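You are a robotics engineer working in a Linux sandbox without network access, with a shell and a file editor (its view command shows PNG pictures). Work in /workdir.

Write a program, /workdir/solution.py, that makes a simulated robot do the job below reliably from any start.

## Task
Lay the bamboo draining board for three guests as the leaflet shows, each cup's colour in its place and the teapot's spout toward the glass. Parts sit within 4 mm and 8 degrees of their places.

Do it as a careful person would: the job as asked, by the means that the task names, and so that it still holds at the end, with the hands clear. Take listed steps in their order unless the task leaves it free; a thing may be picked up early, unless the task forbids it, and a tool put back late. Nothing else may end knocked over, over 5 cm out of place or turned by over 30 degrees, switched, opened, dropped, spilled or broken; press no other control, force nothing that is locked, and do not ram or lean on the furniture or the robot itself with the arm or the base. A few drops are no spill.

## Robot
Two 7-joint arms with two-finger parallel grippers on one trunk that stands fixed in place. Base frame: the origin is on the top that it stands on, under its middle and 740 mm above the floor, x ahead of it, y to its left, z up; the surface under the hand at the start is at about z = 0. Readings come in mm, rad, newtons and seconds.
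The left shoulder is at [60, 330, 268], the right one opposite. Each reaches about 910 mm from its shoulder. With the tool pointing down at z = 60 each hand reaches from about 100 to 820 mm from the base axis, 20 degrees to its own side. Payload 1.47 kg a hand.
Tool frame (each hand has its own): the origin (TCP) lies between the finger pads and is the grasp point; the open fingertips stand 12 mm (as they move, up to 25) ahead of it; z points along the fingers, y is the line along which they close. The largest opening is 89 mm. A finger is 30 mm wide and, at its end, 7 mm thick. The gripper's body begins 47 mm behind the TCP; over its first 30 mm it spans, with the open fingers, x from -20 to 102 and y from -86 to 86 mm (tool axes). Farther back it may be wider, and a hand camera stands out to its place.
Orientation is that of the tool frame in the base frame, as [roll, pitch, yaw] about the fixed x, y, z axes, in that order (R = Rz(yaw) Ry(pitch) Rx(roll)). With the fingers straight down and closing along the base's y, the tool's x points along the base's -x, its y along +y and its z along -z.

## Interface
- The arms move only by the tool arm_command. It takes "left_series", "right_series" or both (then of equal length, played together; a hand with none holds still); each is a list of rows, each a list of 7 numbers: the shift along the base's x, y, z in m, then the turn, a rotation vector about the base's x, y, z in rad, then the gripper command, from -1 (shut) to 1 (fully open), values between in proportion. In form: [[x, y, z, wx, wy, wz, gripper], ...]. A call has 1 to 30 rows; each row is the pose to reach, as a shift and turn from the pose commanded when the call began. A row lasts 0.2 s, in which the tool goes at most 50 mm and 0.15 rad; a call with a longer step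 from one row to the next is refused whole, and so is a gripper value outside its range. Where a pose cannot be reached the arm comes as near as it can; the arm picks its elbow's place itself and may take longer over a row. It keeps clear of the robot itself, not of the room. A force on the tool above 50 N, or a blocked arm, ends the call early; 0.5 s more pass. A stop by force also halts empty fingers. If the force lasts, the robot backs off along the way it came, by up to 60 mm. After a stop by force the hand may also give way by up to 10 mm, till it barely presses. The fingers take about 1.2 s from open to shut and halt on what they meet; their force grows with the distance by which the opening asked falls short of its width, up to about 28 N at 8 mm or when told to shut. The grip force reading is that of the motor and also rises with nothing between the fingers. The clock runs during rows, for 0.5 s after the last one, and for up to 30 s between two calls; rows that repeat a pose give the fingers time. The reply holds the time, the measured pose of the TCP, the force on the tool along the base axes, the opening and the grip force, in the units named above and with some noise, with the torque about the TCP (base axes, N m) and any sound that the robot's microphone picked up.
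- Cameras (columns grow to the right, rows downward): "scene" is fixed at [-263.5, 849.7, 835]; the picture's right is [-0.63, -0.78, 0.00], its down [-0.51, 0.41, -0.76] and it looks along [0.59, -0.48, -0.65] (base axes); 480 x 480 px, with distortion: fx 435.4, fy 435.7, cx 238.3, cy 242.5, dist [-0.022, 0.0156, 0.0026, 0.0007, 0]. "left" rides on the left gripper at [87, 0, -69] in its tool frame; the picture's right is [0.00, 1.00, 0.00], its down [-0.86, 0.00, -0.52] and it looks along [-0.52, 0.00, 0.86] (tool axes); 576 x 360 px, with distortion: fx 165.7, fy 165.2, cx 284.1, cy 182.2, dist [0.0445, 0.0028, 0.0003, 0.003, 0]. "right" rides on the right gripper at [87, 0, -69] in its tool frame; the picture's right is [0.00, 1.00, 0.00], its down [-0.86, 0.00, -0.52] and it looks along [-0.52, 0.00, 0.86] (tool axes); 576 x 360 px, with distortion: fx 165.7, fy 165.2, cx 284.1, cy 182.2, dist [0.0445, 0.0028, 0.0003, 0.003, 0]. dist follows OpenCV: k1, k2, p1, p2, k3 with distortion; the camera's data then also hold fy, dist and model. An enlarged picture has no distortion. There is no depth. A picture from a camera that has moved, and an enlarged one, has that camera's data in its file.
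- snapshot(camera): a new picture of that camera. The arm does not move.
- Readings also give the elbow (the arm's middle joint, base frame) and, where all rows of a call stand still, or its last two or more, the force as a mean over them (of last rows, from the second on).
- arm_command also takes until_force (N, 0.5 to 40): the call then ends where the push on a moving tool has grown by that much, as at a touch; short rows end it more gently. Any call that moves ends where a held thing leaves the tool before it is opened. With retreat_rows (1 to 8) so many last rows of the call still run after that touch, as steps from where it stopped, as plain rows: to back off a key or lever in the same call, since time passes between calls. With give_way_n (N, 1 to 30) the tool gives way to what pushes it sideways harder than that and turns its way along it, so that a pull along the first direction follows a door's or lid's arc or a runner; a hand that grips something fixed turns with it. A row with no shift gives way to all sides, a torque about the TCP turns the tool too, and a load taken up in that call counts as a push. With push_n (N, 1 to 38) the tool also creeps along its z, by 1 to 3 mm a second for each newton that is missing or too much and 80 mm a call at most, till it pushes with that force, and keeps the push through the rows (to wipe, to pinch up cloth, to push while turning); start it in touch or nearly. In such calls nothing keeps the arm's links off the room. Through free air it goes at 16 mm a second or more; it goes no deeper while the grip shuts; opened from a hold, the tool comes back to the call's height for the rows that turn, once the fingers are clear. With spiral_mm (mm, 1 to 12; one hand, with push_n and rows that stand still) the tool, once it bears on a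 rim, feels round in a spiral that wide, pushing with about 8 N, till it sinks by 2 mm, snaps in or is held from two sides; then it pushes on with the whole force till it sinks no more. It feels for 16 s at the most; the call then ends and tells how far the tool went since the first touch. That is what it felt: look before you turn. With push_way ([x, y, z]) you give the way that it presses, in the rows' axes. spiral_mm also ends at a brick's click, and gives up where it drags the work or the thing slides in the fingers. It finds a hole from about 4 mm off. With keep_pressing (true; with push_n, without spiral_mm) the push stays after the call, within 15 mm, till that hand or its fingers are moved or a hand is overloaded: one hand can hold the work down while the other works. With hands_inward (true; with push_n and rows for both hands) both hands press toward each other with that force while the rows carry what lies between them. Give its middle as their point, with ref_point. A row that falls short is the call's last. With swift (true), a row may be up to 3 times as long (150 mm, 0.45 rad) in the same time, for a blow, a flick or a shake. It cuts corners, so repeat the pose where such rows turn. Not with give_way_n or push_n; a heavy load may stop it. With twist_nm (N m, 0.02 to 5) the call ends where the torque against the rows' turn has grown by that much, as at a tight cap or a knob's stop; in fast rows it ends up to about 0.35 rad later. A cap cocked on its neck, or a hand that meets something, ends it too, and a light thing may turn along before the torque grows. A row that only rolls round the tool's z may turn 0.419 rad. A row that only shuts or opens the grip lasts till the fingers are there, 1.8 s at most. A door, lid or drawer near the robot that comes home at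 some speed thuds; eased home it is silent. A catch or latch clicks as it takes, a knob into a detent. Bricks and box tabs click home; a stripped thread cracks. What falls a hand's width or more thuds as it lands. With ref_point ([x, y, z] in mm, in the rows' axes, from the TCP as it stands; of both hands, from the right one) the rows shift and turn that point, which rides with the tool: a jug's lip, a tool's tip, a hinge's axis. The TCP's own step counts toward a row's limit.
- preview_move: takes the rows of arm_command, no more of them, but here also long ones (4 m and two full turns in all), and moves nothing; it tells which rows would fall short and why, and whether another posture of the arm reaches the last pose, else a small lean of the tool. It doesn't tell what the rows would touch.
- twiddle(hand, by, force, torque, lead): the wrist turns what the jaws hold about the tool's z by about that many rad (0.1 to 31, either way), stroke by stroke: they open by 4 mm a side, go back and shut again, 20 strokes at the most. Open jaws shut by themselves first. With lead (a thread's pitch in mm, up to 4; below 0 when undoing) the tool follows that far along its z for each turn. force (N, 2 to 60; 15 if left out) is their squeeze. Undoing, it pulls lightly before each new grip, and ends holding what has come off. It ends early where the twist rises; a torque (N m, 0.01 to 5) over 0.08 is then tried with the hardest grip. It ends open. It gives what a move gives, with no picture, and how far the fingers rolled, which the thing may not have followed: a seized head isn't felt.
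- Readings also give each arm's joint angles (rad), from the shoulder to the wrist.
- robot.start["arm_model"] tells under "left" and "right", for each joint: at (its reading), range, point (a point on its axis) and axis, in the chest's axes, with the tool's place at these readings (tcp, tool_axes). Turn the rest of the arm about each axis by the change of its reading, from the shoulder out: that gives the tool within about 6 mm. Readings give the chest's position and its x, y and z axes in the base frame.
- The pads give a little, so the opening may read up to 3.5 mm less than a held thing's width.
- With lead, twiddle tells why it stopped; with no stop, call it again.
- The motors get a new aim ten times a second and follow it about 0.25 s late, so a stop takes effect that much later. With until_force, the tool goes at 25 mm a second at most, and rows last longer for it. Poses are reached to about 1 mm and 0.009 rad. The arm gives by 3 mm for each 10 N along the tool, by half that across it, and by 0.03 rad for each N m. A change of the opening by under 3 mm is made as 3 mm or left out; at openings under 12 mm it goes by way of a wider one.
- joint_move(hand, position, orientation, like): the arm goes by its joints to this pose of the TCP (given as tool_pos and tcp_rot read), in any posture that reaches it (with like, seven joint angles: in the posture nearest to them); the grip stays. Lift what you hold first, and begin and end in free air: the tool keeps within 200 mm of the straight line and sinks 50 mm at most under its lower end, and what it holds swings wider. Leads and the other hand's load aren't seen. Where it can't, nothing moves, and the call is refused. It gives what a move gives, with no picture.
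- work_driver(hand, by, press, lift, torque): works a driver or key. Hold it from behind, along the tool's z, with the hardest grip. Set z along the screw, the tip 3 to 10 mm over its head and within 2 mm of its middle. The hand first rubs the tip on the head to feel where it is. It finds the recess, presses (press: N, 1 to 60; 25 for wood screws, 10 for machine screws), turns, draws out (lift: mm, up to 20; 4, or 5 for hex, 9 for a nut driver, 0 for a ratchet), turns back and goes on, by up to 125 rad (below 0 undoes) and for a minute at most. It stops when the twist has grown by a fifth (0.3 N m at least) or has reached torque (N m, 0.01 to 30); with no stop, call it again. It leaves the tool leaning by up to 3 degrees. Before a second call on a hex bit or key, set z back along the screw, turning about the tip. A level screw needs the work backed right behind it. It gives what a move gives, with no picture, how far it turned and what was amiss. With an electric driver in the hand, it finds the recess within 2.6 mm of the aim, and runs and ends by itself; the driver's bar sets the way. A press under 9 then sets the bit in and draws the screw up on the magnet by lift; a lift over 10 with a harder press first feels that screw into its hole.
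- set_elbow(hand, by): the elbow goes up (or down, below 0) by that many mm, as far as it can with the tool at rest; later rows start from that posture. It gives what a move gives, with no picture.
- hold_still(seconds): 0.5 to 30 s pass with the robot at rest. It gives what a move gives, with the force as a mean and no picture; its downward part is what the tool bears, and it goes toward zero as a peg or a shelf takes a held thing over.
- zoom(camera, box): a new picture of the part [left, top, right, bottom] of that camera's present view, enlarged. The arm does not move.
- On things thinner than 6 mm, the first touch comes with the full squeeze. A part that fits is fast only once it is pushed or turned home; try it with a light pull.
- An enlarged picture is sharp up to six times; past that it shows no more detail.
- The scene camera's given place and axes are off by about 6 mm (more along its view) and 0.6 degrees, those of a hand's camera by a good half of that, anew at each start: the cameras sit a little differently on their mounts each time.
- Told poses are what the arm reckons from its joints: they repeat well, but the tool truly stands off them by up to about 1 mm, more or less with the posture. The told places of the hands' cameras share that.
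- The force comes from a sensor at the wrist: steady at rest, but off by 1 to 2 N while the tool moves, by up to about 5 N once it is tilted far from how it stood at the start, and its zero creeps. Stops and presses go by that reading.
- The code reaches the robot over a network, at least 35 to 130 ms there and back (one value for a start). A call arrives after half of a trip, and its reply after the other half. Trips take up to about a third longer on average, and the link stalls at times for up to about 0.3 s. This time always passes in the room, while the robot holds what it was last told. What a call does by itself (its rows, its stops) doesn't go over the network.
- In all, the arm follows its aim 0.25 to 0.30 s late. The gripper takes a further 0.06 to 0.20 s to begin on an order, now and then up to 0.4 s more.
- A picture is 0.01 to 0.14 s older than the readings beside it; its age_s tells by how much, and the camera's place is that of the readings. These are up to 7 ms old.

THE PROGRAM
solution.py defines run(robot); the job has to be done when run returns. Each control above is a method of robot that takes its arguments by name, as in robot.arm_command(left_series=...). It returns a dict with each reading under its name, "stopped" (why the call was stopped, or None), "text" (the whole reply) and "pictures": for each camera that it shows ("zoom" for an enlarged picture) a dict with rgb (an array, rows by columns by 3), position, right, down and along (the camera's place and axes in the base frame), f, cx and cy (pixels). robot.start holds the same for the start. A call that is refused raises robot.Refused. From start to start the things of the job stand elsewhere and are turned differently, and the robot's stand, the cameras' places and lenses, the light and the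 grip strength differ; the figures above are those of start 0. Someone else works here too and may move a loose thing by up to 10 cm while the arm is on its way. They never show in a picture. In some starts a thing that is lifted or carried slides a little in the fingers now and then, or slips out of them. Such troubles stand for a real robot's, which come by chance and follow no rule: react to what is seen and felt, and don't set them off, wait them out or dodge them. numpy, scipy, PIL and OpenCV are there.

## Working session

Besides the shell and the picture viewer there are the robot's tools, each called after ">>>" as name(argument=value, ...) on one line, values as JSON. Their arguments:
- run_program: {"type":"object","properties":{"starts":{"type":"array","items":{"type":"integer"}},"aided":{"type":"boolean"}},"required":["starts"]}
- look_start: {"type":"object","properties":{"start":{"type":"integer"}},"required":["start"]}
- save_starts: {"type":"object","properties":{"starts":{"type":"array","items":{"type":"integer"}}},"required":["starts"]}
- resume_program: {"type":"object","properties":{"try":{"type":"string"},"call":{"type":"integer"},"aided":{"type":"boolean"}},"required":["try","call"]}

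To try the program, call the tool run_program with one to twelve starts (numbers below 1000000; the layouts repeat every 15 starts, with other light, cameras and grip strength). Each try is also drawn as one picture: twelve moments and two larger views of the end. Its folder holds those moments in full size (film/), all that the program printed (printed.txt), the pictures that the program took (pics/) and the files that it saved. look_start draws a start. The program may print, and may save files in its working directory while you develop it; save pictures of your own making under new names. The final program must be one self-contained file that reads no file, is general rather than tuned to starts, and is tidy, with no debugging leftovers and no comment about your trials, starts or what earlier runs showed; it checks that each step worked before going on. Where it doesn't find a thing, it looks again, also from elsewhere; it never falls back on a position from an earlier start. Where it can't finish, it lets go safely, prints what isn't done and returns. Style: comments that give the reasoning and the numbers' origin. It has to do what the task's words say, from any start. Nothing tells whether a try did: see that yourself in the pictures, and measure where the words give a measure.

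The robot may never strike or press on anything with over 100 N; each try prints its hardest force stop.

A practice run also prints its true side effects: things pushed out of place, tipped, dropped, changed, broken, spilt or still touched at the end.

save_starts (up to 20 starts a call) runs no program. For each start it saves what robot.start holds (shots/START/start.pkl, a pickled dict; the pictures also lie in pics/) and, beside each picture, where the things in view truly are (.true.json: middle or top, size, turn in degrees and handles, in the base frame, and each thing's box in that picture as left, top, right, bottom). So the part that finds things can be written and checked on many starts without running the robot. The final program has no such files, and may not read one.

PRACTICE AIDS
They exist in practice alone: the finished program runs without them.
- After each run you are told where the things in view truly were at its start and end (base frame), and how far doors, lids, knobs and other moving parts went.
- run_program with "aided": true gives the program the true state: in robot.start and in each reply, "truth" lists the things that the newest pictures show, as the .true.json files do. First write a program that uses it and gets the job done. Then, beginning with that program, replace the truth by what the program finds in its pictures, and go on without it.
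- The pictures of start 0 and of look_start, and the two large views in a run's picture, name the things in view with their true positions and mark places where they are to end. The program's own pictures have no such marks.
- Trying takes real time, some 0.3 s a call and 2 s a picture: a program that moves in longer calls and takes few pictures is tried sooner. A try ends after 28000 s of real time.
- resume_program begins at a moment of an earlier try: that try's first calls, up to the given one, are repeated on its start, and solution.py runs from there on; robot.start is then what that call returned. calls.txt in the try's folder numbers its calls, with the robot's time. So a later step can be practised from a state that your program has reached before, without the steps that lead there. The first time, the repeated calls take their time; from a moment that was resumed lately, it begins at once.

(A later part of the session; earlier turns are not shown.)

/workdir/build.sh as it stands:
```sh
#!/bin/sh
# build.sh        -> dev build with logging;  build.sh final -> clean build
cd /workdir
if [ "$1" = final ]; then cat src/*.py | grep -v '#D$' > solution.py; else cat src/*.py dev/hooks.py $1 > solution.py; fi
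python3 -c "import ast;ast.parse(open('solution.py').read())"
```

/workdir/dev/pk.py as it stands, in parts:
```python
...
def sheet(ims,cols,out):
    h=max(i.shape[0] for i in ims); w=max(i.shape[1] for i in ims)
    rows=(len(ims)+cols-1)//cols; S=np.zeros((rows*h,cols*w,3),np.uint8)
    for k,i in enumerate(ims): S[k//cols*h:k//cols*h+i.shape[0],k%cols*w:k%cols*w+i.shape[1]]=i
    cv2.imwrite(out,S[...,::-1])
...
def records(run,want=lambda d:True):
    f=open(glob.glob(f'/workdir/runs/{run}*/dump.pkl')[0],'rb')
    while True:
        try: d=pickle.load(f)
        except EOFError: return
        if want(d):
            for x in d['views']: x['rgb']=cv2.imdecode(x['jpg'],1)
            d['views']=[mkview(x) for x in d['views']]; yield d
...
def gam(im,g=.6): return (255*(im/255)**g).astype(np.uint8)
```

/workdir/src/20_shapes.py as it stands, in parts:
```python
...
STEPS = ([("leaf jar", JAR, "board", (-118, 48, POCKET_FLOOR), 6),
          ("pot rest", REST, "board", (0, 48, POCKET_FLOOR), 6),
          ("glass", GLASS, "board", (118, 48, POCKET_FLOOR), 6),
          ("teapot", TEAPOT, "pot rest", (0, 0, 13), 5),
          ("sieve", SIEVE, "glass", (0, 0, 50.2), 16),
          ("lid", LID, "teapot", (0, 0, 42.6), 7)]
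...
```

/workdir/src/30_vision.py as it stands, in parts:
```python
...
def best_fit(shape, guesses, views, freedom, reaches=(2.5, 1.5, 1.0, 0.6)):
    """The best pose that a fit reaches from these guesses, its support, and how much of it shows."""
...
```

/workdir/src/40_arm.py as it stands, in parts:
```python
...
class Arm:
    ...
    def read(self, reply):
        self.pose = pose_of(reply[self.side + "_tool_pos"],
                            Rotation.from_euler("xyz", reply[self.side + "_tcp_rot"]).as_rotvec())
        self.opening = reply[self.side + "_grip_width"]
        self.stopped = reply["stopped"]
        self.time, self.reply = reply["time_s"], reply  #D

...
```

View /tmp/m.png

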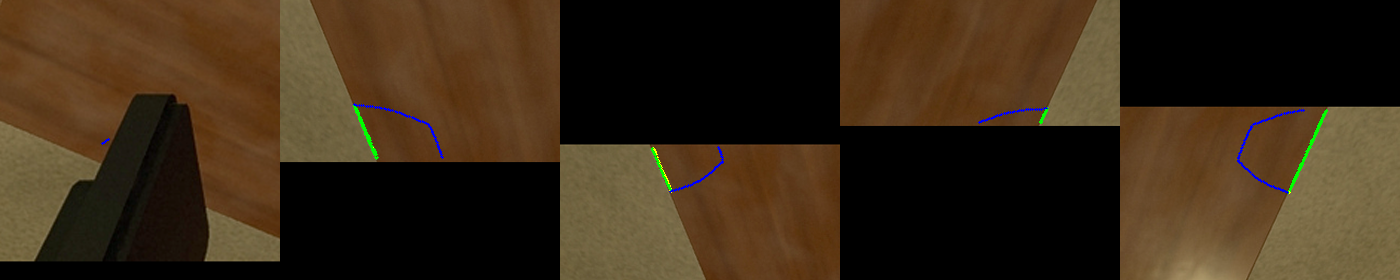

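```bash
cd /workdir && grep -n '.\{121,\}' src/*.py | grep -v '#D$'; ./build.sh final && python3 dev/unused.py; cp -r src bak/src_035; cp solution.py bak/final_035.py
```

```text
src/50_scene.py:205:        """The teapot's rim passes for its lid's, but its dark mouth gives over 0.85, and with the lid on 0.4 at most."""
['__init__', '_', 'run', '__post_init__']
undefined set()
```

```bash
cd /workdir && python3 - <<'EOF'
import sys; sys.path.insert(0,'dev'); from ed import sub
sub('50_scene.py', [('''but its dark mouth gives over 0.85, and with the lid on 0.4 at most."""''','''but its dark mouth gives over 0.85, and under the lid 0.4 at most."""''')])
EOF
grep -n '.\{121,\}' src/*.py | grep -v '#D$'; ./build.sh final; cp src/* bak/src_035/; cp solution.py bak/final_035.py; cat dev/fin.py
```

```text
# check reported true end poses: paste the tool's output in a file
import re,sys,numpy as np
txt=open(sys.argv[1]).read()
NOM={'black leaf jar':(-118,48,66),'stone pot rest':(0,48,38),'glass sharing cup':(118,48,62),'small clay teapot':(0,48,67),'steel leaf sieve':(118,48,92),'small clay lid':(0,48,100)}
for k,c in enumerate(('green','white','blue')):
    NOM[c+' aroma cup']=(113*(k-1)-26,-66,66); NOM[c+' tasting cup']=(113*(k-1)+26,-66,57)
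for l in txt.splitlines():
    if 'at the end' not in l: continue
    T=[(m[1].strip(),np.array(eval(m[2])),float(m[3])) for m in re.finditer(r'[:;] ([a-z ]+) middle (\[.*?\]), turned (\S+) deg',l)]
    b=[t for t in T if 'board' in t[0]][0]; a=np.radians(b[2]); R=np.array([[np.cos(a),np.sin(a)],[-np.sin(a),np.cos(a)]]); out=[]
    for n,p,y in T:
        q=R@(p[:2]-b[1][:2])
        if n in NOM: out.append((np.hypot(*(q-NOM[n][:2])),n,p[2]-NOM[n][2],(y-b[2]+180)%360-180 if 'teapot' in n else 0))
        elif 'coaster' in n: out.append((min(np.hypot(*(q-(x,-66))) for x in (-113,0,113)),n,p[2]-38,(y-b[2]+90)%180-90))
    w=max(out); print(l[:12],len(out),'worst %.1f %s'%w[:2],'dz',max(abs(o[2]) for o in out),'turn',max(abs(o[3]) for o in out))
```

>>> run_program(starts=[228,229,230,231,232,233,234,235])

```text
start 228: the program ran to its end; ended at 835 s after 774 calls; force stops 0; side effects: none; picture: runs/035_start228/film.png
truly, at the start (base frame, mm): bamboo draining board middle [318.0, 170.0, 18.0], turned -92.0 degrees; oblong coaster middle [498.0, 347.0, 9.0], turned 83.0 degrees; green aroma cup middle [496.0, 63.0, 25.0], turned -171.0 degrees; green tasting cup middle [439.0, -182.0, 16.0], turned -72.0 degrees; oblong coaster middle [289.0, 463.0, 9.0], turned -79.0 degrees; white aroma cup middle [469.0, 183.0, 25.0], turned -16.0 degrees; white tasting cup middle [485.0, -322.0, 16.0], turned 175.0 degrees; oblong coaster middle [394.0, 432.0, 9.0], turned -98.0 degrees; blue aroma cup middle [133.0, 88.0, 25.0], turned -32.0 degrees; blue tasting cup middle [357.0, -192.0, 16.0], turned -30.0 degrees; small clay teapot middle [301.0, 606.0, 25.0], turned 127.0 degrees; small clay lid middle [442.0, 567.0, 15.0], turned -145.0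 degrees; glass sharing cup middle [99.0, -21.0, 33.0], turned -99.0 degrees; steel leaf sieve middle [555.0, -173.0, 13.0], turned -114.0 degrees; black leaf jar middle [382.0, -84.0, 37.0], turned -77.0 degrees; leaflet middle [644.0, 160.0, 133.0], turned -90.0 degrees
truly, at the end (base frame, mm): bamboo draining board middle [318.0, 170.0, 18.0], turned -92.0 degrees; oblong coaster middle [250.0, 59.0, 38.0], turned -92.0 degrees; green aroma cup middle [257.0, 312.0, 66.0], turned 128.0 degrees; green tasting cup middle [256.0, 260.0, 57.0], turned 20.0 degrees; oblong coaster middle [254.0, 173.0, 38.0], turned 88.0 degrees; white aroma cup middle [254.0, 198.0, 66.0], turned 42.0 degrees; white tasting cup middle [253.0, 147.0, 57.0], turned -112.0 degrees; oblong coaster middle [257.0, 286.0, 38.0], turned 89.0 degrees; blue aroma cup middle [250.0, 86.0, 66.0], turned -48.0 degrees; blue tasting cup middle [249.0, 34.0, 57.0], turned 14.0 degrees; stone pot rest middle [366.0, 169.0, 38.0], turned -141.0 degrees; small clay teapot middle [366.0, 170.0, 67.0], turned -92.0 degrees; small clay lid middle [368.0, 168.0, 100.0], turned 153.0 degrees; glass sharing cup middle [363.0, 51.0, 62.0], turned -42.0 degrees; steel leaf sieve middle [364.0, 53.0, 92.0], turned -71.0 degrees; black leaf jar middle [370.0, 288.0, 66.0], turned -34.0 degrees
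the green cups' coaster has slipped
The board is laid.

start 229: the program crashed; ended at 245 s after 230 calls; force stops 0; side effects: tea jug is still touched; picture: runs/035_start229/film.png
truly, at the start (base frame, mm): bamboo draining board middle [320.0, -90.0, 18.0], turned -90.0 degrees; oblong coaster middle [112.0, 142.0, 9.0], turned -130.0 degrees; green aroma cup middle [485.0, -256.0, 25.0], turned -134.0 degrees; green tasting cup middle [238.0, -346.0, 16.0], turned -160.0 degrees; oblong coaster middle [434.0, 194.0, 9.0], turned -114.0 degrees; white aroma cup middle [493.0, -190.0, 25.0], turned -146.0 degrees; white tasting cup middle [251.0, -553.0, 16.0], turned -7.0 degrees; oblong coaster middle [196.0, 287.0, 9.0], turned 96.0 degrees; blue aroma cup middle [493.0, -332.0, 25.0], turned -152.0 degrees; blue tasting cup middle [366.0, -411.0, 16.0], turned -163.0 degrees; stone pot rest middle [113.0, -25.0, 9.0], turned -5.0 degrees; small clay teapot middle [576.0, 241.0, 25.0], turned 68.0 degrees; small clay lid middle [374.0, 334.0, 15.0], turned -125.0 degrees; glass sharing cup middle [157.0, -432.0, 33.0], turned 90.0 degrees; steel leaf sieve middle [384.0, -559.0, 13.0], turned 57.0 degrees; black leaf jar middle [508.0, -479.0, 37.0], turned 14.0 degrees
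truly, at the end (base frame, mm): bamboo draining board middle [320.0, -90.0, 18.0], turned -90.0 degrees; oblong coaster middle [112.0, 142.0, 9.0], turned -130.0 degrees; green aroma cup middle [485.0, -256.0, 25.0], turned -134.0 degrees; green tasting cup middle [238.0, -346.0, 16.0], turned -160.0 degrees; oblong coaster middle [434.0, 194.0, 9.0], turned -114.0 degrees; white aroma cup middle [493.0, -190.0, 25.0], turned -146.0 degrees; white tasting cup middle [251.0, -553.0, 16.0], turned -7.0 degrees; oblong coaster middle [196.0, 287.0, 9.0], turned 96.0 degrees; blue aroma cup middle [493.0, -332.0, 25.0], turned -152.0 degrees; blue tasting cup middle [366.0, -411.0, 16.0], turned -163.0 degrees; stone pot rest middle [368.0, -89.0, 38.0], turned -34.0 degrees; small clay teapot middle [576.0, 241.0, 25.0], turned 68.0 degrees; small clay lid middle [374.0, 334.0, 15.0], turned -125.0 degrees; glass sharing cup middle [368.0, -208.0, 127.0], turned 149.0 degrees; steel leaf sieve middle [384.0, -559.0, 13.0], turned 57.0 degrees; black leaf jar middle [368.0, 28.0, 66.0], turned 73.0 degrees
Traceback (most recent call last):
  File "solution.py", line 2004, in run
    job.work()
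    ~~~~~~~~^^
  File "solution.py", line 1985, in work
    self.lay_parts()
    ~~~~~~~~~~~~~~^^
  File "solution.py", line 1976, in lay_parts
    self.advance(thing)
    ~~~~~~~~~~~~^^^^^^^
  File "solution.py", line 1960, in advance
    self.move(thing, plan)
    ~~~~~~~~~^^^^^^^^^^^^^
  File "solution.py", line 1906, in move
    self.place(thing, plan.spot)
    ~~~~~~~~~~^^^^^^^^^^^^^^^^^^
  File "solution.py", line 1826, in place
    goal = self.carry(thing, spot, sink)
  File "solution.py", line 1816, in carry
    self.check_hold(thing)
    ~~~~~~~~~~~~~~~^^^^^^^
  File "solution.py", line 1785, in check_hold
    pose, score, _ = self.scene.measure(thing, arm.look_at(thing.surround), 12, ASKEW)
                     ~~~~~~~~~~~~~~~~~~^^^^^^^^^^^^^^^^^^^^^^^^^^^^^^^^^^^^^^^^^^^^^^^
  File "solution.py", line 1102, in measure
    other = best_fit(shape, guesses, views, freedom)
  File "solution.py", line 609, in best_fit
    score, seen = support(shape, pose, views)
                  ~~~~~~~^^^^^^^^^^^^^^^^^^^^
  File "solution.py", line 581, in support
    return (values.mean() if len(values) else 0.0), len(values) / len(outlines[0])
                                                    ~~~~~~~~~~~~^~~~~~~~~~~~~~~~~~
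ZeroDivisionError: division by zero

start 230: the program ran to its end; ended at 864 s after 726 calls; force stops 0; side effects: none; picture: runs/035_start230/film.png
truly, at the start (base frame, mm): bamboo draining board middle [288.0, -120.0, 18.0], turned -92.0 degrees; oblong coaster middle [287.0, 181.0, 9.0], turned -84.0 degrees; green aroma cup middle [222.0, -512.0, 25.0], turned -80.0 degrees; green tasting cup middle [470.0, -329.0, 16.0], turned -157.0 degrees; oblong coaster middle [429.0, 244.0, 9.0], turned -24.0 degrees; white aroma cup middle [495.0, -31.0, 25.0], turned 65.0 degrees; white tasting cup middle [276.0, -434.0, 16.0], turned -9.0 degrees; oblong coaster middle [391.0, 142.0, 9.0], turned -166.0 degrees; blue aroma cup middle [580.0, -402.0, 25.0], turned 106.0 degrees; blue tasting cup middle [435.0, -464.0, 16.0], turned 15.0 degrees; stone pot rest middle [383.0, 398.0, 9.0], turned 152.0 degrees; small clay teapot middle [107.0, 120.0, 25.0], turned -92.0 degrees; small clay lid middle [537.0, 361.0, 15.0], turned -7.0 degrees; glass sharing cup middle [335.0, -613.0, 33.0], turned 2.0 degrees; steel leaf sieve middle [595.0, -507.0, 13.0], turned 89.0 degrees; black leaf jar middle [454.0, -224.0, 37.0], turned 153.0 degrees
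truly, at the end (base frame, mm): bamboo draining board middle [288.0, -120.0, 18.0], turned -92.0 degrees; oblong coaster middle [222.0, -118.0, 38.0], turned -92.0 degrees; green aroma cup middle [226.0, 20.0, 66.0], turned 23.0 degrees; green tasting cup middle [224.0, -32.0, 57.0], turned -99.0 degrees; oblong coaster middle [226.0, -6.0, 38.0], turned -92.0 degrees; white aroma cup middle [223.0, -91.0, 66.0], turned 48.0 degrees; white tasting cup middle [221.0, -145.0, 57.0], turned 78.0 degrees; oblong coaster middle [218.0, -231.0, 38.0], turned -92.0 degrees; blue aroma cup middle [219.0, -206.0, 66.0], turned -136.0 degrees; blue tasting cup middle [217.0, -258.0, 57.0], turned 88.0 degrees; stone pot rest middle [336.0, -122.0, 38.0], turned 79.0 degrees; small clay teapot middle [336.0, -121.0, 67.0], turned -92.0 degrees; small clay lid middle [336.0, -123.0, 100.0], turned -69.0 degrees; glass sharing cup middle [333.0, -239.0, 62.0], turned 60.0 degrees; steel leaf sieve middle [332.0, -239.0, 92.0], turned 118.0 degrees; black leaf jar middle [339.0, -3.0, 66.0], turned -180.0 degrees
The board is laid.

start 231: the program did not end by itself; ended at 283 s after 246 calls; force stops 0; side effects: tea jug is still touched; picture: runs/035_start231/film.png
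truly, at the start (base frame, mm): bamboo draining board middle [288.0, 43.0, 18.0], turned -90.0 degrees; oblong coaster middle [265.0, 322.0, 9.0], turned 49.0 degrees; green aroma cup middle [493.0, -251.0, 25.0], turned -164.0 degrees; green tasting cup middle [455.0, -128.0, 16.0], turned 113.0 degrees; oblong coaster middle [473.0, 221.0, 9.0], turned 67.0 degrees; white aroma cup middle [682.0, -194.0, 25.0], turned 83.0 degrees; white tasting cup middle [294.0, -195.0, 16.0], turned -144.0 degrees; oblong coaster middle [365.0, 434.0, 9.0], turned -82.0 degrees; blue aroma cup middle [231.0, -319.0, 25.0], turned -164.0 degrees; blue tasting cup middle [465.0, -387.0, 16.0], turned -102.0 degrees; small clay teapot middle [662.0, 440.0, 25.0], turned -129.0 degrees; small clay lid middle [547.0, 338.0, 15.0], turned 111.0 degrees; glass sharing cup middle [207.0, -434.0, 33.0], turned 1.0 degrees; steel leaf sieve middle [131.0, -200.0, 13.0], turned 62.0 degrees; black leaf jar middle [484.0, 6.0, 37.0], turned 84.0 degrees; leaflet middle [644.0, 60.0, 133.0], turned -90.0 degrees
truly, at the end (base frame, mm): bamboo draining board middle [288.0, 43.0, 18.0], turned -90.0 degrees; oblong coaster middle [265.0, 322.0, 9.0], turned 49.0 degrees; green aroma cup middle [493.0, -251.0, 25.0], turned -164.0 degrees; green tasting cup middle [455.0, -128.0, 16.0], turned 113.0 degrees; oblong coaster middle [473.0, 221.0, 9.0], turned 67.0 degrees; white aroma cup middle [682.0, -194.0, 25.0], turned 83.0 degrees; white tasting cup middle [294.0, -195.0, 16.0], turned -144.0 degrees; oblong coaster middle [365.0, 434.0, 9.0], turned -82.0 degrees; blue aroma cup middle [231.0, -319.0, 25.0], turned -164.0 degrees; blue tasting cup middle [465.0, -387.0, 16.0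], turned -102.0 degrees; stone pot rest middle [336.0, 44.0, 38.0], turned -77.0 degrees; small clay teapot middle [662.0, 440.0, 25.0], turned -129.0 degrees; small clay lid middle [547.0, 338.0, 15.0], turned 111.0 degrees; glass sharing cup middle [339.0, -75.0, 68.0], turned 79.0 degrees; steel leaf sieve middle [131.0, -200.0, 13.0], turned 62.0 degrees; black leaf jar middle [336.0, 160.0, 66.0], turned 98.0 degrees

start 232: the program ran to its end; ended at 788 s after 694 calls; force stops 0; side effects: none; picture: runs/035_start232/film.png
truly, at the start (base frame, mm): bamboo draining board middle [316.0, 276.0, 18.0], turned -90.0 degrees; oblong coaster middle [191.0, 553.0, 9.0], turned -152.0 degrees; green aroma cup middle [216.0, 55.0, 25.0], turned -41.0 degrees; green tasting cup middle [124.0, 81.0, 16.0], turned -159.0 degrees; oblong coaster middle [320.0, 543.0, 9.0], turned -86.0 degrees; white aroma cup middle [482.0, 59.0, 25.0], turned -45.0 degrees; white tasting cup middle [337.0, -109.0, 16.0], turned 42.0 degrees; oblong coaster middle [676.0, 559.0, 9.0], turned 90.0 degrees; blue aroma cup middle [463.0, -14.0, 25.0], turned -111.0 degrees; blue tasting cup middle [519.0, -147.0, 16.0], turned -67.0 degrees; stone pot rest middle [491.0, 425.0, 9.0], turned -79.0 degrees; small clay teapot middle [454.0, 649.0, 25.0], turned -113.0 degrees; small clay lid middle [120.0, 655.0, 15.0], turned -146.0 degrees; glass sharing cup middle [280.0, -273.0, 33.0], turned -43.0 degrees; steel leaf sieve middle [408.0, -215.0, 13.0], turned -22.0 degrees; black leaf jar middle [352.0, 1.0, 37.0], turned 119.0 degrees
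truly, at the end (base frame, mm): bamboo draining board middle [316.0, 276.0, 18.0], turned -90.0 degrees; oblong coaster middle [250.0, 388.0, 38.0], turned -90.0 degrees; green aroma cup middle [250.0, 414.0, 66.0], turned 34.0 degrees; green tasting cup middle [250.0, 361.0, 57.0], turned -83.0 degrees; oblong coaster middle [250.0, 276.0, 38.0], turned 90.0 degrees; white aroma cup middle [250.0, 302.0, 66.0], turned 15.0 degrees; white tasting cup middle [250.0, 250.0, 57.0], turned -63.0 degrees; oblong coaster middle [252.0, 162.0, 38.0], turned -90.0 degrees; blue aroma cup middle [251.0, 189.0, 66.0], turned -85.0 degrees; blue tasting cup middle [251.0, 135.0, 57.0], turned -6.0 degrees; stone pot rest middle [365.0, 276.0, 38.0], turned -141.0 degrees; small clay teapot middle [365.0, 278.0, 67.0], turned -89.0 degrees; small clay lid middle [366.0, 277.0, 100.0], turned 125.0 degrees; glass sharing cup middle [365.0, 158.0, 62.0], turned 6.0 degrees; steel leaf sieve middle [366.0, 157.0, 92.0], turned 9.0 degrees; black leaf jar middle [364.0, 394.0, 66.0], turned 177.0 degrees
The board is laid.

start 233: the program ran to its end; ended at 783 s after 709 calls; force stops 0; side effects: none; picture: runs/035_start233/film.png
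truly, at the start (base frame, mm): bamboo draining board middle [320.0, 60.0, 18.0], turned -90.0 degrees; oblong coaster middle [146.0, 506.0, 9.0], turned -79.0 degrees; green aroma cup middle [239.0, -278.0, 25.0], turned 160.0 degrees; green tasting cup middle [489.0, -30.0, 16.0], turned -81.0 degrees; oblong coaster middle [288.0, 331.0, 9.0], turned -73.0 degrees; white aroma cup middle [235.0, -183.0, 25.0], turned -69.0 degrees; white tasting cup middle [226.0, -346.0, 16.0], turned 86.0 degrees; oblong coaster middle [381.0, 324.0, 9.0], turned -97.0 degrees; blue aroma cup middle [90.0, 65.0, 25.0], turned -74.0 degrees; blue tasting cup middle [430.0, -239.0, 16.0], turned -124.0 degrees; stone pot rest middle [116.0, 168.0, 9.0], turned -147.0 degrees; small clay teapot middle [507.0, 514.0, 25.0], turned -119.0 degrees; small clay lid middle [478.0, 331.0, 15.0], turned 121.0 degrees; glass sharing cup middle [529.0, -399.0, 33.0], turned -26.0 degrees; steel leaf sieve middle [371.0, -345.0, 13.0], turned -150.0 degrees; black leaf jar middle [475.0, -121.0, 37.0], turned -102.0 degrees
truly, at the end (base frame, mm): bamboo draining board middle [320.0, 60.0, 18.0], turned -90.0 degrees; oblong coaster middle [254.0, -54.0, 38.0], turned -90.0 degrees; green aroma cup middle [255.0, 198.0, 66.0], turned 130.0 degrees; green tasting cup middle [255.0, 146.0, 57.0], turned -52.0 degrees; oblong coaster middle [254.0, 60.0, 38.0], turned -90.0 degrees; white aroma cup middle [254.0, 86.0, 66.0], turned -38.0 degrees; white tasting cup middle [253.0, 34.0, 57.0], turned 160.0 degrees; oblong coaster middle [255.0, 172.0, 38.0], turned 90.0 degrees; blue aroma cup middle [254.0, -27.0, 66.0], turned -75.0 degrees; blue tasting cup middle [254.0, -80.0,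 57.0], turned -79.0 degrees; stone pot rest middle [369.0, 60.0, 38.0], turned -132.0 degrees; small clay teapot middle [369.0, 61.0, 67.0], turned -89.0 degrees; small clay lid middle [369.0, 60.0, 100.0], turned 77.0 degrees; glass sharing cup middle [368.0, -58.0, 62.0], turned 33.0 degrees; steel leaf sieve middle [368.0, -58.0, 92.0], turned -105.0 degrees; black leaf jar middle [368.0, 179.0, 66.0], turned -87.0 degrees
The board is laid.

start 234: the program ran to its end; ended at 1328 s after 1107 calls; force stops 0; side effects: none; picture: runs/035_start234/film.png
truly, at the start (base frame, mm): bamboo draining board middle [320.0, 160.0, 18.0], turned -90.0 degrees; oblong coaster middle [154.0, 467.0, 9.0], turned -94.0 degrees; green aroma cup middle [105.0, -13.0, 25.0], turned 22.0 degrees; green tasting cup middle [162.0, -116.0, 16.0], turned -67.0 degrees; oblong coaster middle [262.0, 580.0, 9.0], turned -89.0 degrees; white aroma cup middle [268.0, -59.0, 25.0], turned -18.0 degrees; white tasting cup middle [378.0, -132.0, 16.0], turned 13.0 degrees; oblong coaster middle [354.0, 463.0, 9.0], turned -100.0 degrees; blue aroma cup middle [231.0, -251.0, 25.0], turned -144.0 degrees; blue tasting cup middle [367.0, -374.0, 16.0], turned 110.0 degrees; stone pot rest middle [253.0, 398.0, 9.0], turned -180.0 degrees; small clay teapot middle [506.0, 581.0, 25.0], turned -87.0 degrees; small clay lid middle [524.0, 409.0, 15.0], turned 95.0 degrees; glass sharing cup middle [530.0, -144.0, 33.0], turned -176.0 degrees; steel leaf sieve middle [283.0, -155.0, 13.0], turned 87.0 degrees; black leaf jar middle [491.0, 116.0, 37.0], turned 99.0 degrees
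truly, at the end (base frame, mm): bamboo draining board middle [320.0, 160.0, 18.0], turned -90.0 degrees; oblong coaster middle [254.0, 47.0, 38.0], turned 90.0 degrees; green tasting cup middle [253.0, 247.0, 57.0], turned -22.0 degrees; oblong coaster middle [254.0, 273.0, 38.0], turned 90.0 degrees; white aroma cup middle [254.0, 186.0, 66.0], turned 27.0 degrees; white tasting cup middle [254.0, 134.0, 57.0], turned 58.0 degrees; oblong coaster middle [254.0, 160.0, 38.0], turned 90.0 degrees; blue aroma cup middle [254.0, 74.0, 66.0], turned 157.0 degrees; blue tasting cup middle [254.0, 21.0, 57.0], turned -160.0 degrees; stone pot rest middle [368.0, 160.0, 38.0], turned 105.0 degrees; small clay teapot middle [368.0, 160.0, 67.0], turned -90.0 degrees; small clay lid middle [368.0, 159.0, 100.0], turned -19.0 degrees; glass sharing cup middle [368.0, 42.0, 62.0], turned -146.0 degrees; steel leaf sieve middle [368.0, 42.0, 92.0], turned 102.0 degrees; black leaf jar middle [368.0, 279.0, 66.0], turned 128.0 degrees
the teapot is not where it was
the left hand met something
the lid has slipped
The board is laid.

start 235: the program crashed; ended at 233 s after 232 calls; force stops 0; side effects: tea jug is still touched; picture: runs/035_start235/film.png
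truly, at the start (base frame, mm): bamboo draining board middle [320.0, 10.0, 18.0], turned -90.0 degrees; oblong coaster middle [167.0, 297.0, 9.0], turned 104.0 degrees; green tasting cup middle [168.0, -247.0, 16.0], turned -80.0 degrees; oblong coaster middle [345.0, 250.0, 9.0], turned 178.0 degrees; white aroma cup middle [377.0, -230.0, 25.0], turned 111.0 degrees; white tasting cup middle [434.0, -298.0, 16.0], turned -171.0 degrees; oblong coaster middle [500.0, 299.0, 9.0], turned 31.0 degrees; blue aroma cup middle [486.0, -217.0, 25.0], turned 154.0 degrees; blue tasting cup middle [251.0, -306.0, 16.0], turned -128.0 degrees; stone pot rest middle [339.0, 334.0, 9.0], turned -92.0 degrees; small clay teapot middle [519.0, 430.0, 25.0], turned -78.0 degrees; small clay lid middle [355.0, 445.0, 15.0], turned 59.0 degrees; glass sharing cup middle [224.0, -397.0, 33.0], turned -18.0 degrees; steel leaf sieve middle [373.0, -453.0, 13.0], turned 8.0 degrees; black leaf jar middle [355.0, -347.0, 37.0], turned 72.0 degrees; leaflet middle [646.0, 19.0, 133.0], turned -90.0 degrees
truly, at the end (base frame, mm): bamboo draining board middle [320.0, 10.0, 18.0], turned -90.0 degrees; oblong coaster middle [167.0, 297.0, 9.0], turned 104.0 degrees; green aroma cup middle [105.0, -80.0, 25.0], turned -114.0 degrees; green tasting cup middle [168.0, -247.0, 16.0], turned -80.0 degrees; oblong coaster middle [345.0, 250.0, 9.0], turned 178.0 degrees; white aroma cup middle [377.0, -230.0, 25.0], turned 111.0 degrees; white tasting cup middle [434.0, -298.0, 16.0], turned -171.0 degrees; oblong coaster middle [500.0, 299.0, 9.0], turned 31.0 degrees; blue aroma cup middle [486.0, -217.0, 25.0], turned 154.0 degrees; blue tasting cup middle [251.0, -306.0, 16.0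], turned -128.0 degrees; stone pot rest middle [369.0, 10.0, 38.0], turned 178.0 degrees; small clay teapot middle [519.0, 430.0, 25.0], turned -78.0 degrees; small clay lid middle [355.0, 445.0, 15.0], turned 59.0 degrees; glass sharing cup middle [369.0, -107.0, 126.0], turned 25.0 degrees; steel leaf sieve middle [373.0, -453.0, 13.0], turned 8.0 degrees; black leaf jar middle [368.0, 128.0, 66.0], turned 131.0 degrees
Traceback (most recent call last):
  File "solution.py", line 2004, in run
    job.work()
    ~~~~~~~~^^
  File "solution.py", line 1985, in work
    self.lay_parts()
    ~~~~~~~~~~~~~~^^
  File "solution.py", line 1976, in lay_parts
    self.advance(thing)
    ~~~~~~~~~~~~^^^^^^^
  File "solution.py", line 1960, in advance
    self.move(thing, plan)
    ~~~~~~~~~^^^^^^^^^^^^^
  File "solution.py", line 1906, in move
    self.place(thing, plan.spot)
    ~~~~~~~~~~^^^^^^^^^^^^^^^^^^
  File "solution.py", line 1826, in place
    goal = self.carry(thing, spot, sink)
  File "solution.py", line 1816, in carry
    self.check_hold(thing)
    ~~~~~~~~~~~~~~~^^^^^^^
  File "solution.py", line 1785, in check_hold
    pose, score, _ = self.scene.measure(thing, arm.look_at(thing.surround), 12, ASKEW)
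                     ~~~~~~~~~~~~~~~~~~^^^^^^^^^^^^^^^^^^^^^^^^^^^^^^^^^^^^^^^^^^^^^^^
  File "solution.py", line 1102, in measure
    other = best_fit(shape, guesses, views, freedom)
  File "solution.py", line 609, in best_fit
    score, seen = support(shape, pose, views)
                  ~~~~~~~^^^^^^^^^^^^^^^^^^^^
  File "solution.py", line 581, in support
    return (values.mean() if len(values) else 0.0), len(values) / len(outlines[0])
                                                    ~~~~~~~~~~~~^~~~~~~~~~~~~~~~~~
ZeroDivisionError: division by zero
```

```bash
cd /workdir; tail -5 runs/035_start231/calls.txt | cut -c1-250; cat runs/035_start231/printed.txt | tail -5; ls runs/035_start231 runs/035_start231/pics | tail -12; echo; for r in runs/02[3-7]_*; do grep -E "measure [0-9]+ glass" $r/log.txt | sed -E 's/.*sup ([0-9.]+) seen.*/\1/' | head -7 | tr '\n' ' '; echo -n "| "; done; echo; diff <(sed -n '/^def silhouette/,/^def carried/p' src/10_geometry.py) <(grep -h -A22 'def silhouette' bak/src_031/*.py) | head -60
```

```text
242 262.1 s arm_command
243 263.7 s arm_command
244 265.1 s arm_command
245 282.4 s arm_command
246 282.5 s zoom
262_zoom.json
262_zoom.png
264_zoom.json
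264_zoom.png
265_zoom.json
265_zoom.png
269_zoom.json
269_zoom.png
270_zoom.json
270_zoom.png
277_zoom.json
277_zoom.png

0.93 0.97 0.96 0.96 0.96 0.87 0.93 | 0.87 0.91 0.93 0.97 0.95 0.83 0.92 | 0.86 0.84 0.9 0.96 0.92 0.75 0.91 | 0.82 0.87 0.85 0.92 0.89 0.77 0.87 | 0.89 0.85 0.81 0.85 0.87 0.77 0.85 | 0.89 0.93 0.87 0.87 0.86 0.65 0.94 | 0.78 0.73 0.63 0.81 0.85 0.61 0.51 | 0.93 0.95 0.97 0.97 0.96 0.82 0.9 | 0.83 0.84 0.9 0.94 0.89 0.74 0.88 | 0.94 0.93 0.92 0.95 0.93 0.74 0.87 | 0.91 0.91 0.82 0.94 0.9 0.71 0.9 | 0.92 0.95 0.94 0.95 0.96 0.85 0.94 | 0.91 0.96 0.97 0.97 0.97 0.83 0.83 | 0.82 0.79 0.87 0.93 0.89 0.77 0.85 | 0.85 0.89 0.93 0.95 0.92 0.8 0.9 | 0.91 0.93 0.9 0.95 0.94 0.73 0.86 | 0.76 0.78 0.83 0.7 0.87 0.74 0.79 | 0.94 0.96 0.95 0.96 0.96 0.86 0.95 | | 0.87 0.76 | | | 0.88 0.9 0.93 0.94 0.9 0.81 0.92 | 0.84 0.81 0.8 0.8 0.82 0.79 0.81 | 0.86 0.1 0.85 0.93 0.78 0.86 0.88 | 0.87 0.02 0.89 0.89 0.93 0.97 0.95 | 
1,16d0
< def silhouette(points, eye):
<     """The outline of a convex body against what lies behind it, with a point for each millimetre."""
<     sight = points - eye
<     middle = sight.mean(axis=0)
<     axes = Rotation.align_vectors([UP], [middle])[0].as_matrix()
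<     flat = np.linalg.norm(middle) * (sight @ axes[:2].T) / (sight @ axes[2])[:, None]
<     ring = cv2.convexHull(flat.astype(np.float32), returnPoints=False)[:, 0]
<     ring = np.r_[ring, ring[0]]
<     way = np.r_[0, np.cumsum(np.linalg.norm(np.diff(flat[ring], axis=0), axis=1))]
<     sight = np.array([np.interp(np.arange(0, way[-1], 1.0), way, column) for column in sight[ring].T]).T
<     rays = sight / np.linalg.norm(sight, axis=1, keepdims=True)
<     along = np.roll(rays, -1, axis=0) - np.roll(rays, 1, axis=0)
<     return np.c_[eye + sight, along / np.linalg.norm(along, axis=1, keepdims=True), np.zeros(len(sight))]
< 
< 
< def carried(pose, outline):
```

```bash
cd /workdir && cat > dev/w11.py <<'EOF'
# replay measures: old vs new support
import sys,os; os.environ['OMP_NUM_THREADS']=os.environ['OPENBLAS_NUM_THREADS']='1'; sys.path.insert(0,'/workdir/dev')
from pk import *
KIND={s[0]:s[1] for s in STEPS}
def one(run):
    out=[]
    for d in records(run,lambda d:d['kind']=='measure' and d['name'] in names):
        shape=KIND[d['name']]; old=d['result']
        if old[1]<0.4: continue
        p,s,seen=best_fit(shape,[d['guess']],d['views'],d['freedom'])
        out.append(f"{d['n']}{'h' if d.get('held') else ''}:{old[1]:.2f}/{old[2]:.1f}>{s:.2f}/{seen:.1f}({np.linalg.norm((p-old[0])[:3,3]):.1f})")
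    return run+'  '+' '.join(out[:12])
names=sys.argv[1].split(',')
if __name__=='__main__':
    from multiprocessing import Pool
    with Pool(2) as P:
        for r in P.imap(one,sys.argv[2:]): print(r,flush=True)
EOF
python3 dev/w11.py glass 025_start180 025_start181 025_start184 027_start195; python3 dev/w11.py lid 025_start180 025_start181 025_start184 027_start195; grep -n -A24 "def outline_from" bak/src_031/20_shapes.py;  grep -n -A3 "^GLASS\|^LID" bak/src_031/20_shapes.py
```

```text
025_start180  34:0.85/1.0>0.84/1.0(0.0) 35:0.89/1.0>0.88/1.0(0.1) 36:0.93/0.7>0.93/0.7(0.1) 37h:0.95/0.4>0.94/0.4(0.1) 38h:0.92/0.3>0.91/0.4(0.1) 39h:0.80/0.4>0.79/0.4(0.1) 42h:0.90/0.4>0.90/0.4(0.1) 45:0.84/1.0>0.83/1.0(0.1) 67:0.71/0.6>0.69/0.6(0.0) 71:0.75/0.3>0.73/0.3(0.1) 136:0.72/1.3>0.71/1.3(0.1) 158:0.64/1.4>0.64/1.4(0.1)
025_start181  30:0.91/1.0>0.91/1.0(0.0) 31:0.93/1.0>0.93/1.0(0.1) 32:0.90/0.7>0.90/0.7(0.1) 33h:0.95/0.3>0.94/0.3(0.0) 34h:0.94/0.3>0.94/0.3(0.1) 35h:0.73/0.3>0.73/0.3(0.1) 38h:0.86/0.3>0.86/0.3(0.1) 41:0.74/1.0>0.74/1.0(0.1) 65:0.73/0.7>0.72/0.7(0.0) 69:0.79/0.3>0.78/0.3(0.1) 125:0.69/1.6>0.68/1.6(0.1) 159:0.67/1.6>0.66/1.6(0.2)
025_start184  37:0.76/1.0>0.75/1.0(0.0) 38:0.78/1.0>0.78/1.0(0.1) 39:0.83/0.4>0.83/0.4(0.2) 40h:0.70/0.2>0.81/0.2(0.4) 41h:0.87/0.7>0.01/0.3(18.0) 43:0.74/1.0>0.74/1.0(0.0) 44:0.79/1.0>0.79/1.0(0.1) 45:0.80/0.4>0.79/0.4(0.2) 46h:0.56/0.3>0.53/0.3(0.5) 47h:0.57/0.3>0.57/0.3(0.2) 51h:0.46/0.3>0.46/0.3(0.7) 53h:0.91/0.3>0.91/0.3(0.1)
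027_start195  39:0.88/1.0>0.87/1.0(0.0) 40:0.90/1.0>0.90/1.0(0.1) 41:0.93/0.6>0.92/0.6(0.0) 42h:0.94/0.3>0.94/0.3(0.1) 43h:0.90/0.3>0.89/0.3(0.1) 44h:0.81/0.3>0.80/0.3(0.1) 47h:0.92/0.3>0.92/0.3(0.1) 50:0.84/1.0>0.83/1.0(0.1) 72:0.81/0.6>0.80/0.6(0.0) 76:0.80/0.2>0.79/0.2(0.0) 144:0.73/1.3>0.72/1.3(0.1) 279:0.72/1.2>0.71/1.2(0.1)
025_start180  75:0.75/1.0>0.74/1.0(0.0) 76:0.68/1.0>0.67/1.0(0.0) 77:0.68/0.8>0.68/0.8(0.0) 78h:0.65/0.7>0.63/0.7(0.3) 79h:0.73/0.7>0.72/0.7(0.0) 80h:0.68/0.7>0.48/0.7(1.5) 84h:0.68/0.7>0.67/0.7(0.0) 88:0.60/0.9>0.60/0.9(0.0) 139:0.42/9.6>0.42/9.7(0.0) 140:0.46/3.0>0.45/3.0(0.0) 161:0.41/9.6>0.41/9.6(0.0) 162:0.46/3.0>0.45/3.0(0.0)
025_start181  17:0.96/0.1>0.96/0.1(0.0) 73:0.77/1.0>0.76/1.0(0.0) 74:0.60/1.0>0.59/1.0(0.0) 75:0.69/0.8>0.67/0.8(0.1) 76h:0.69/0.7>0.69/0.7(0.1) 77h:0.55/0.7>0.55/0.7(0.1) 78h:0.51/0.7>0.51/0.7(0.1) 82h:0.63/0.7>0.47/0.7(3.6) 86:0.57/1.0>0.57/1.0(0.0) 129:0.50/3.0>0.49/3.0(0.0) 163:0.50/3.0>0.50/3.0(0.0) 169:0.46/1.0>0.46/1.0(0.0)
025_start184  89:0.89/1.0>0.88/1.0(0.0) 90:0.80/1.0>0.78/1.0(0.0) 91:0.81/0.8>0.80/0.8(0.0) 92h:0.85/0.7>0.84/0.7(0.0) 93h:0.78/0.8>0.76/0.7(0.0) 94h:0.74/0.8>0.73/0.7(0.0) 98h:0.83/0.8>0.83/0.8(0.0) 102:0.80/1.0>0.79/1.0(0.0) 140:0.63/3.0>0.63/3.0(0.0) 159:0.63/3.0>0.62/3.0(0.0) 183:0.62/3.0>0.62/3.0(0.0) 207:0.64/3.0>0.64/3.0(0.0)
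027_start195  80:0.83/1.0>0.81/1.0(0.0) 81:0.76/1.0>0.73/1.0(0.0) 82:0.76/0.8>0.75/0.8(0.0) 83h:0.80/0.7>0.79/0.7(0.0) 84h:0.82/0.7>0.81/0.7(0.0) 85h:0.76/0.7>0.52/0.7(3.3) 89h:0.77/0.7>0.76/0.7(0.2) 93:0.72/1.0>0.71/1.0(0.0) 147:0.51/8.1>0.51/8.1(0.0) 153:0.62/1.0>0.61/1.0(0.0) 154:0.69/1.0>0.68/1.0(0.0) 155:0.66/0.8>0.64/0.8(0.1)
88:    def outline_from(self, pose, eye):
89-        outlines = [carried(pose, self.edges)]
90-        if self.skirt is not None:
91-            skirt = carried(pose, self.skirt)
92-            sight = eye - skirt[:, :3]
93-            facing = (np.cross(skirt[:, 3:6], pose[:3, 2]) * sight).sum(axis=1) / np.linalg.norm(sight, axis=1)
94-            outlines.append(skirt[facing > 0.15])
95-        if self.tubes is not None:
96-            outlines.append(self.tube_outline(pose, eye))
97-        return np.vstack(outlines) if self.skin is None else self.with_silhouette(np.vstack(outlines), pose, eye)
98-
99-
100-def drum(radius, top, x=0.0, y=0.0):
101-    return x, y, 0.0, 0.0, radius, top, 0.0
102-
103-
104-def slab(length, width, top, x=0.0, y=0.0, slant=0.0):
105-    return x, y, length / 2, width / 2, 0.0, top, slant
106-
107-
108-def rim(outer, inner, z):
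109-    return np.vstack([circle(outer, z, spacing=1.5), circle(inner, z, spacing=1.5)])
110-
111-
112-def turned(profile):
149:GLASS_SIDE = [(20.3, 0), (22.4, 2), (25.2, 6), (26.6, 10), (28, 18), (28.9, 27), (28, 46), (26.9, 66)]
150-AROMA_CUP_SIDE = [(12, 0), (14, 6), (15.4, 14), (16.2, 22), (16.5, 50)]
151-TASTING_CUP_SIDE = [(11.3, 0), (19, 12), (22.3, 20), (24.5, 31)]
152-SIEVE_SIDE = [(15, 0), (29.5, 16), (29.5, 26)]
153:LID_SIDE = [(14.5, 0), (21, 7), (21, 8.8), (7.1, 24.5), (4, 28.9)]
154-SPOUT = [(30, 19, 6.0), (41, 26, 5.0), (46, 39, 3.9), (52, 47, 3.2)]
155-HANDLE = [(-40 + 12 * np.cos(angle), 29 + 12 * np.sin(angle), 2.8) for angle in np.radians(np.arange(45, 316, 15))]
156-
--
175:GLASS = Shape(rim(26.9, 23.8, 66), [drum(29, 66)], width=58, tips=18, skin=turned(GLASS_SIDE))
176-TEAPOT = Shape(rim(19.9, 16.8, 50), [drum(29, 50), slab(112, 12, 50)], width=58, tips=15, period=2 * np.pi,
177-               tubes=np.vstack([tube(SPOUT), tube(HANDLE)]))
178:LID = Shape(np.vstack([circle(21, 8.8, spacing=1.0), circle(4, 28.9, spacing=1.0)]), [drum(21, 16), drum(7.5, 29)],
179-            width=14.5, tips=18, skirt=circle(21, 7, spacing=1.0),
180-            skin=turned([(5.6, 17), (7, 20), (7.1, 24.5), (4, 28.9)]))
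181-SIEVE = Shape(rim(29.4, 26.3, 26), [drum(29.5, 26)], width=59, tips=18.5)
```

```bash
cd /workdir && cat > /tmp/g.py <<'EOF'
import sys,json; sys.path.insert(0,'/workdir/dev')
from pk import *
ims=[]
for run,c in (('229',(368,-208,94)),('235',(369,-107,93)),('231',(339,-75,35))):
    fs=sorted(glob.glob(f'/workdir/runs/035_start{run}/pics/*_zoom.png'))
    for f in fs[-3:]:
        im=cv2.imread(f)[...,::-1]; ims.append(cv2.resize(gam(im,.8),None,fx=.75,fy=.75))
    print(fs[-3:], open(fs[-1][:-3]+'json').read()[:400].replace('\n',''))
sheet(ims,3,'/tmp/m.png')
EOF
python3 /tmp/g.py; tail -12 runs/035_start229/calls.txt | tr '\n' ';'; echo; tail -22 runs/035_start231/calls.txt | tr '\n' ';'
```

```text
['/workdir/runs/035_start229/pics/249_zoom.png', '/workdir/runs/035_start229/pics/251_zoom.png', '/workdir/runs/035_start229/pics/258_zoom.png'] {"position": [470.3, -181.1, 172.7], "right": [0.2525, -0.9676, 0.0006], "down": [-0.6122, -0.1592, 0.7745], "along": [-0.7493, -0.1959, -0.6325], "f": 421.8, "cx": 306.5, "cy": 64.2, "age_s": 0.043}
['/workdir/runs/035_start235/pics/251_zoom.png', '/workdir/runs/035_start235/pics/253_zoom.png', '/workdir/runs/035_start235/pics/259_zoom.png'] {"position": [460.7, -54.5, 172.7], "right": [0.4957, -0.8685, 0.0016], "down": [-0.5456, -0.31, 0.7787], "along": [-0.6758, -0.3869, -0.6274], "f": 416.2, "cx": 278.1, "cy": 68.2, "age_s": 0.051}
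['/workdir/runs/035_start231/pics/269_zoom.png', '/workdir/runs/035_start231/pics/270_zoom.png', '/workdir/runs/035_start231/pics/277_zoom.png'] {"position": [413.2, 6.7, 110.5], "right": [0.7377, -0.6751, 0.0095], "down": [-0.4261, -0.4545, 0.7822], "along": [-0.5237, -0.581, -0.623], "f": 424.8, "cx": 289.8, "cy": 62.1, "age_s": 0.1}
219 234.9 s arm_command;220 235.0 s zoom;221 236.9 s arm_command;222 237.0 s zoom;223 238.3 s arm_command;224 238.4 s zoom;225 239.9 s arm_command;226 241.7 s joint_move;227 243.4 s joint_move;228 244.3 s arm_command;229 244.4 s preview_move;230 244.5 s zoom;
225 242.9 s zoom;226 244.2 s arm_command;227 245.7 s joint_move;228 248.1 s joint_move;229 249.1 s arm_command;230 249.2 s preview_move;231 249.4 s zoom;232 251.4 s zoom;233 251.6 s zoom;234 255.3 s arm_command;235 255.4 s zoom;236 255.6 s zoom;237 256.5 s arm_command;238 258.0 s arm_command;239 258.9 s arm_command;240 259.0 s zoom;241 260.9 s zoom;242 262.1 s arm_command;243 263.7 s arm_command;244 265.1 s arm_command;245 282.4 s arm_command;246 282.5 s zoom;
```

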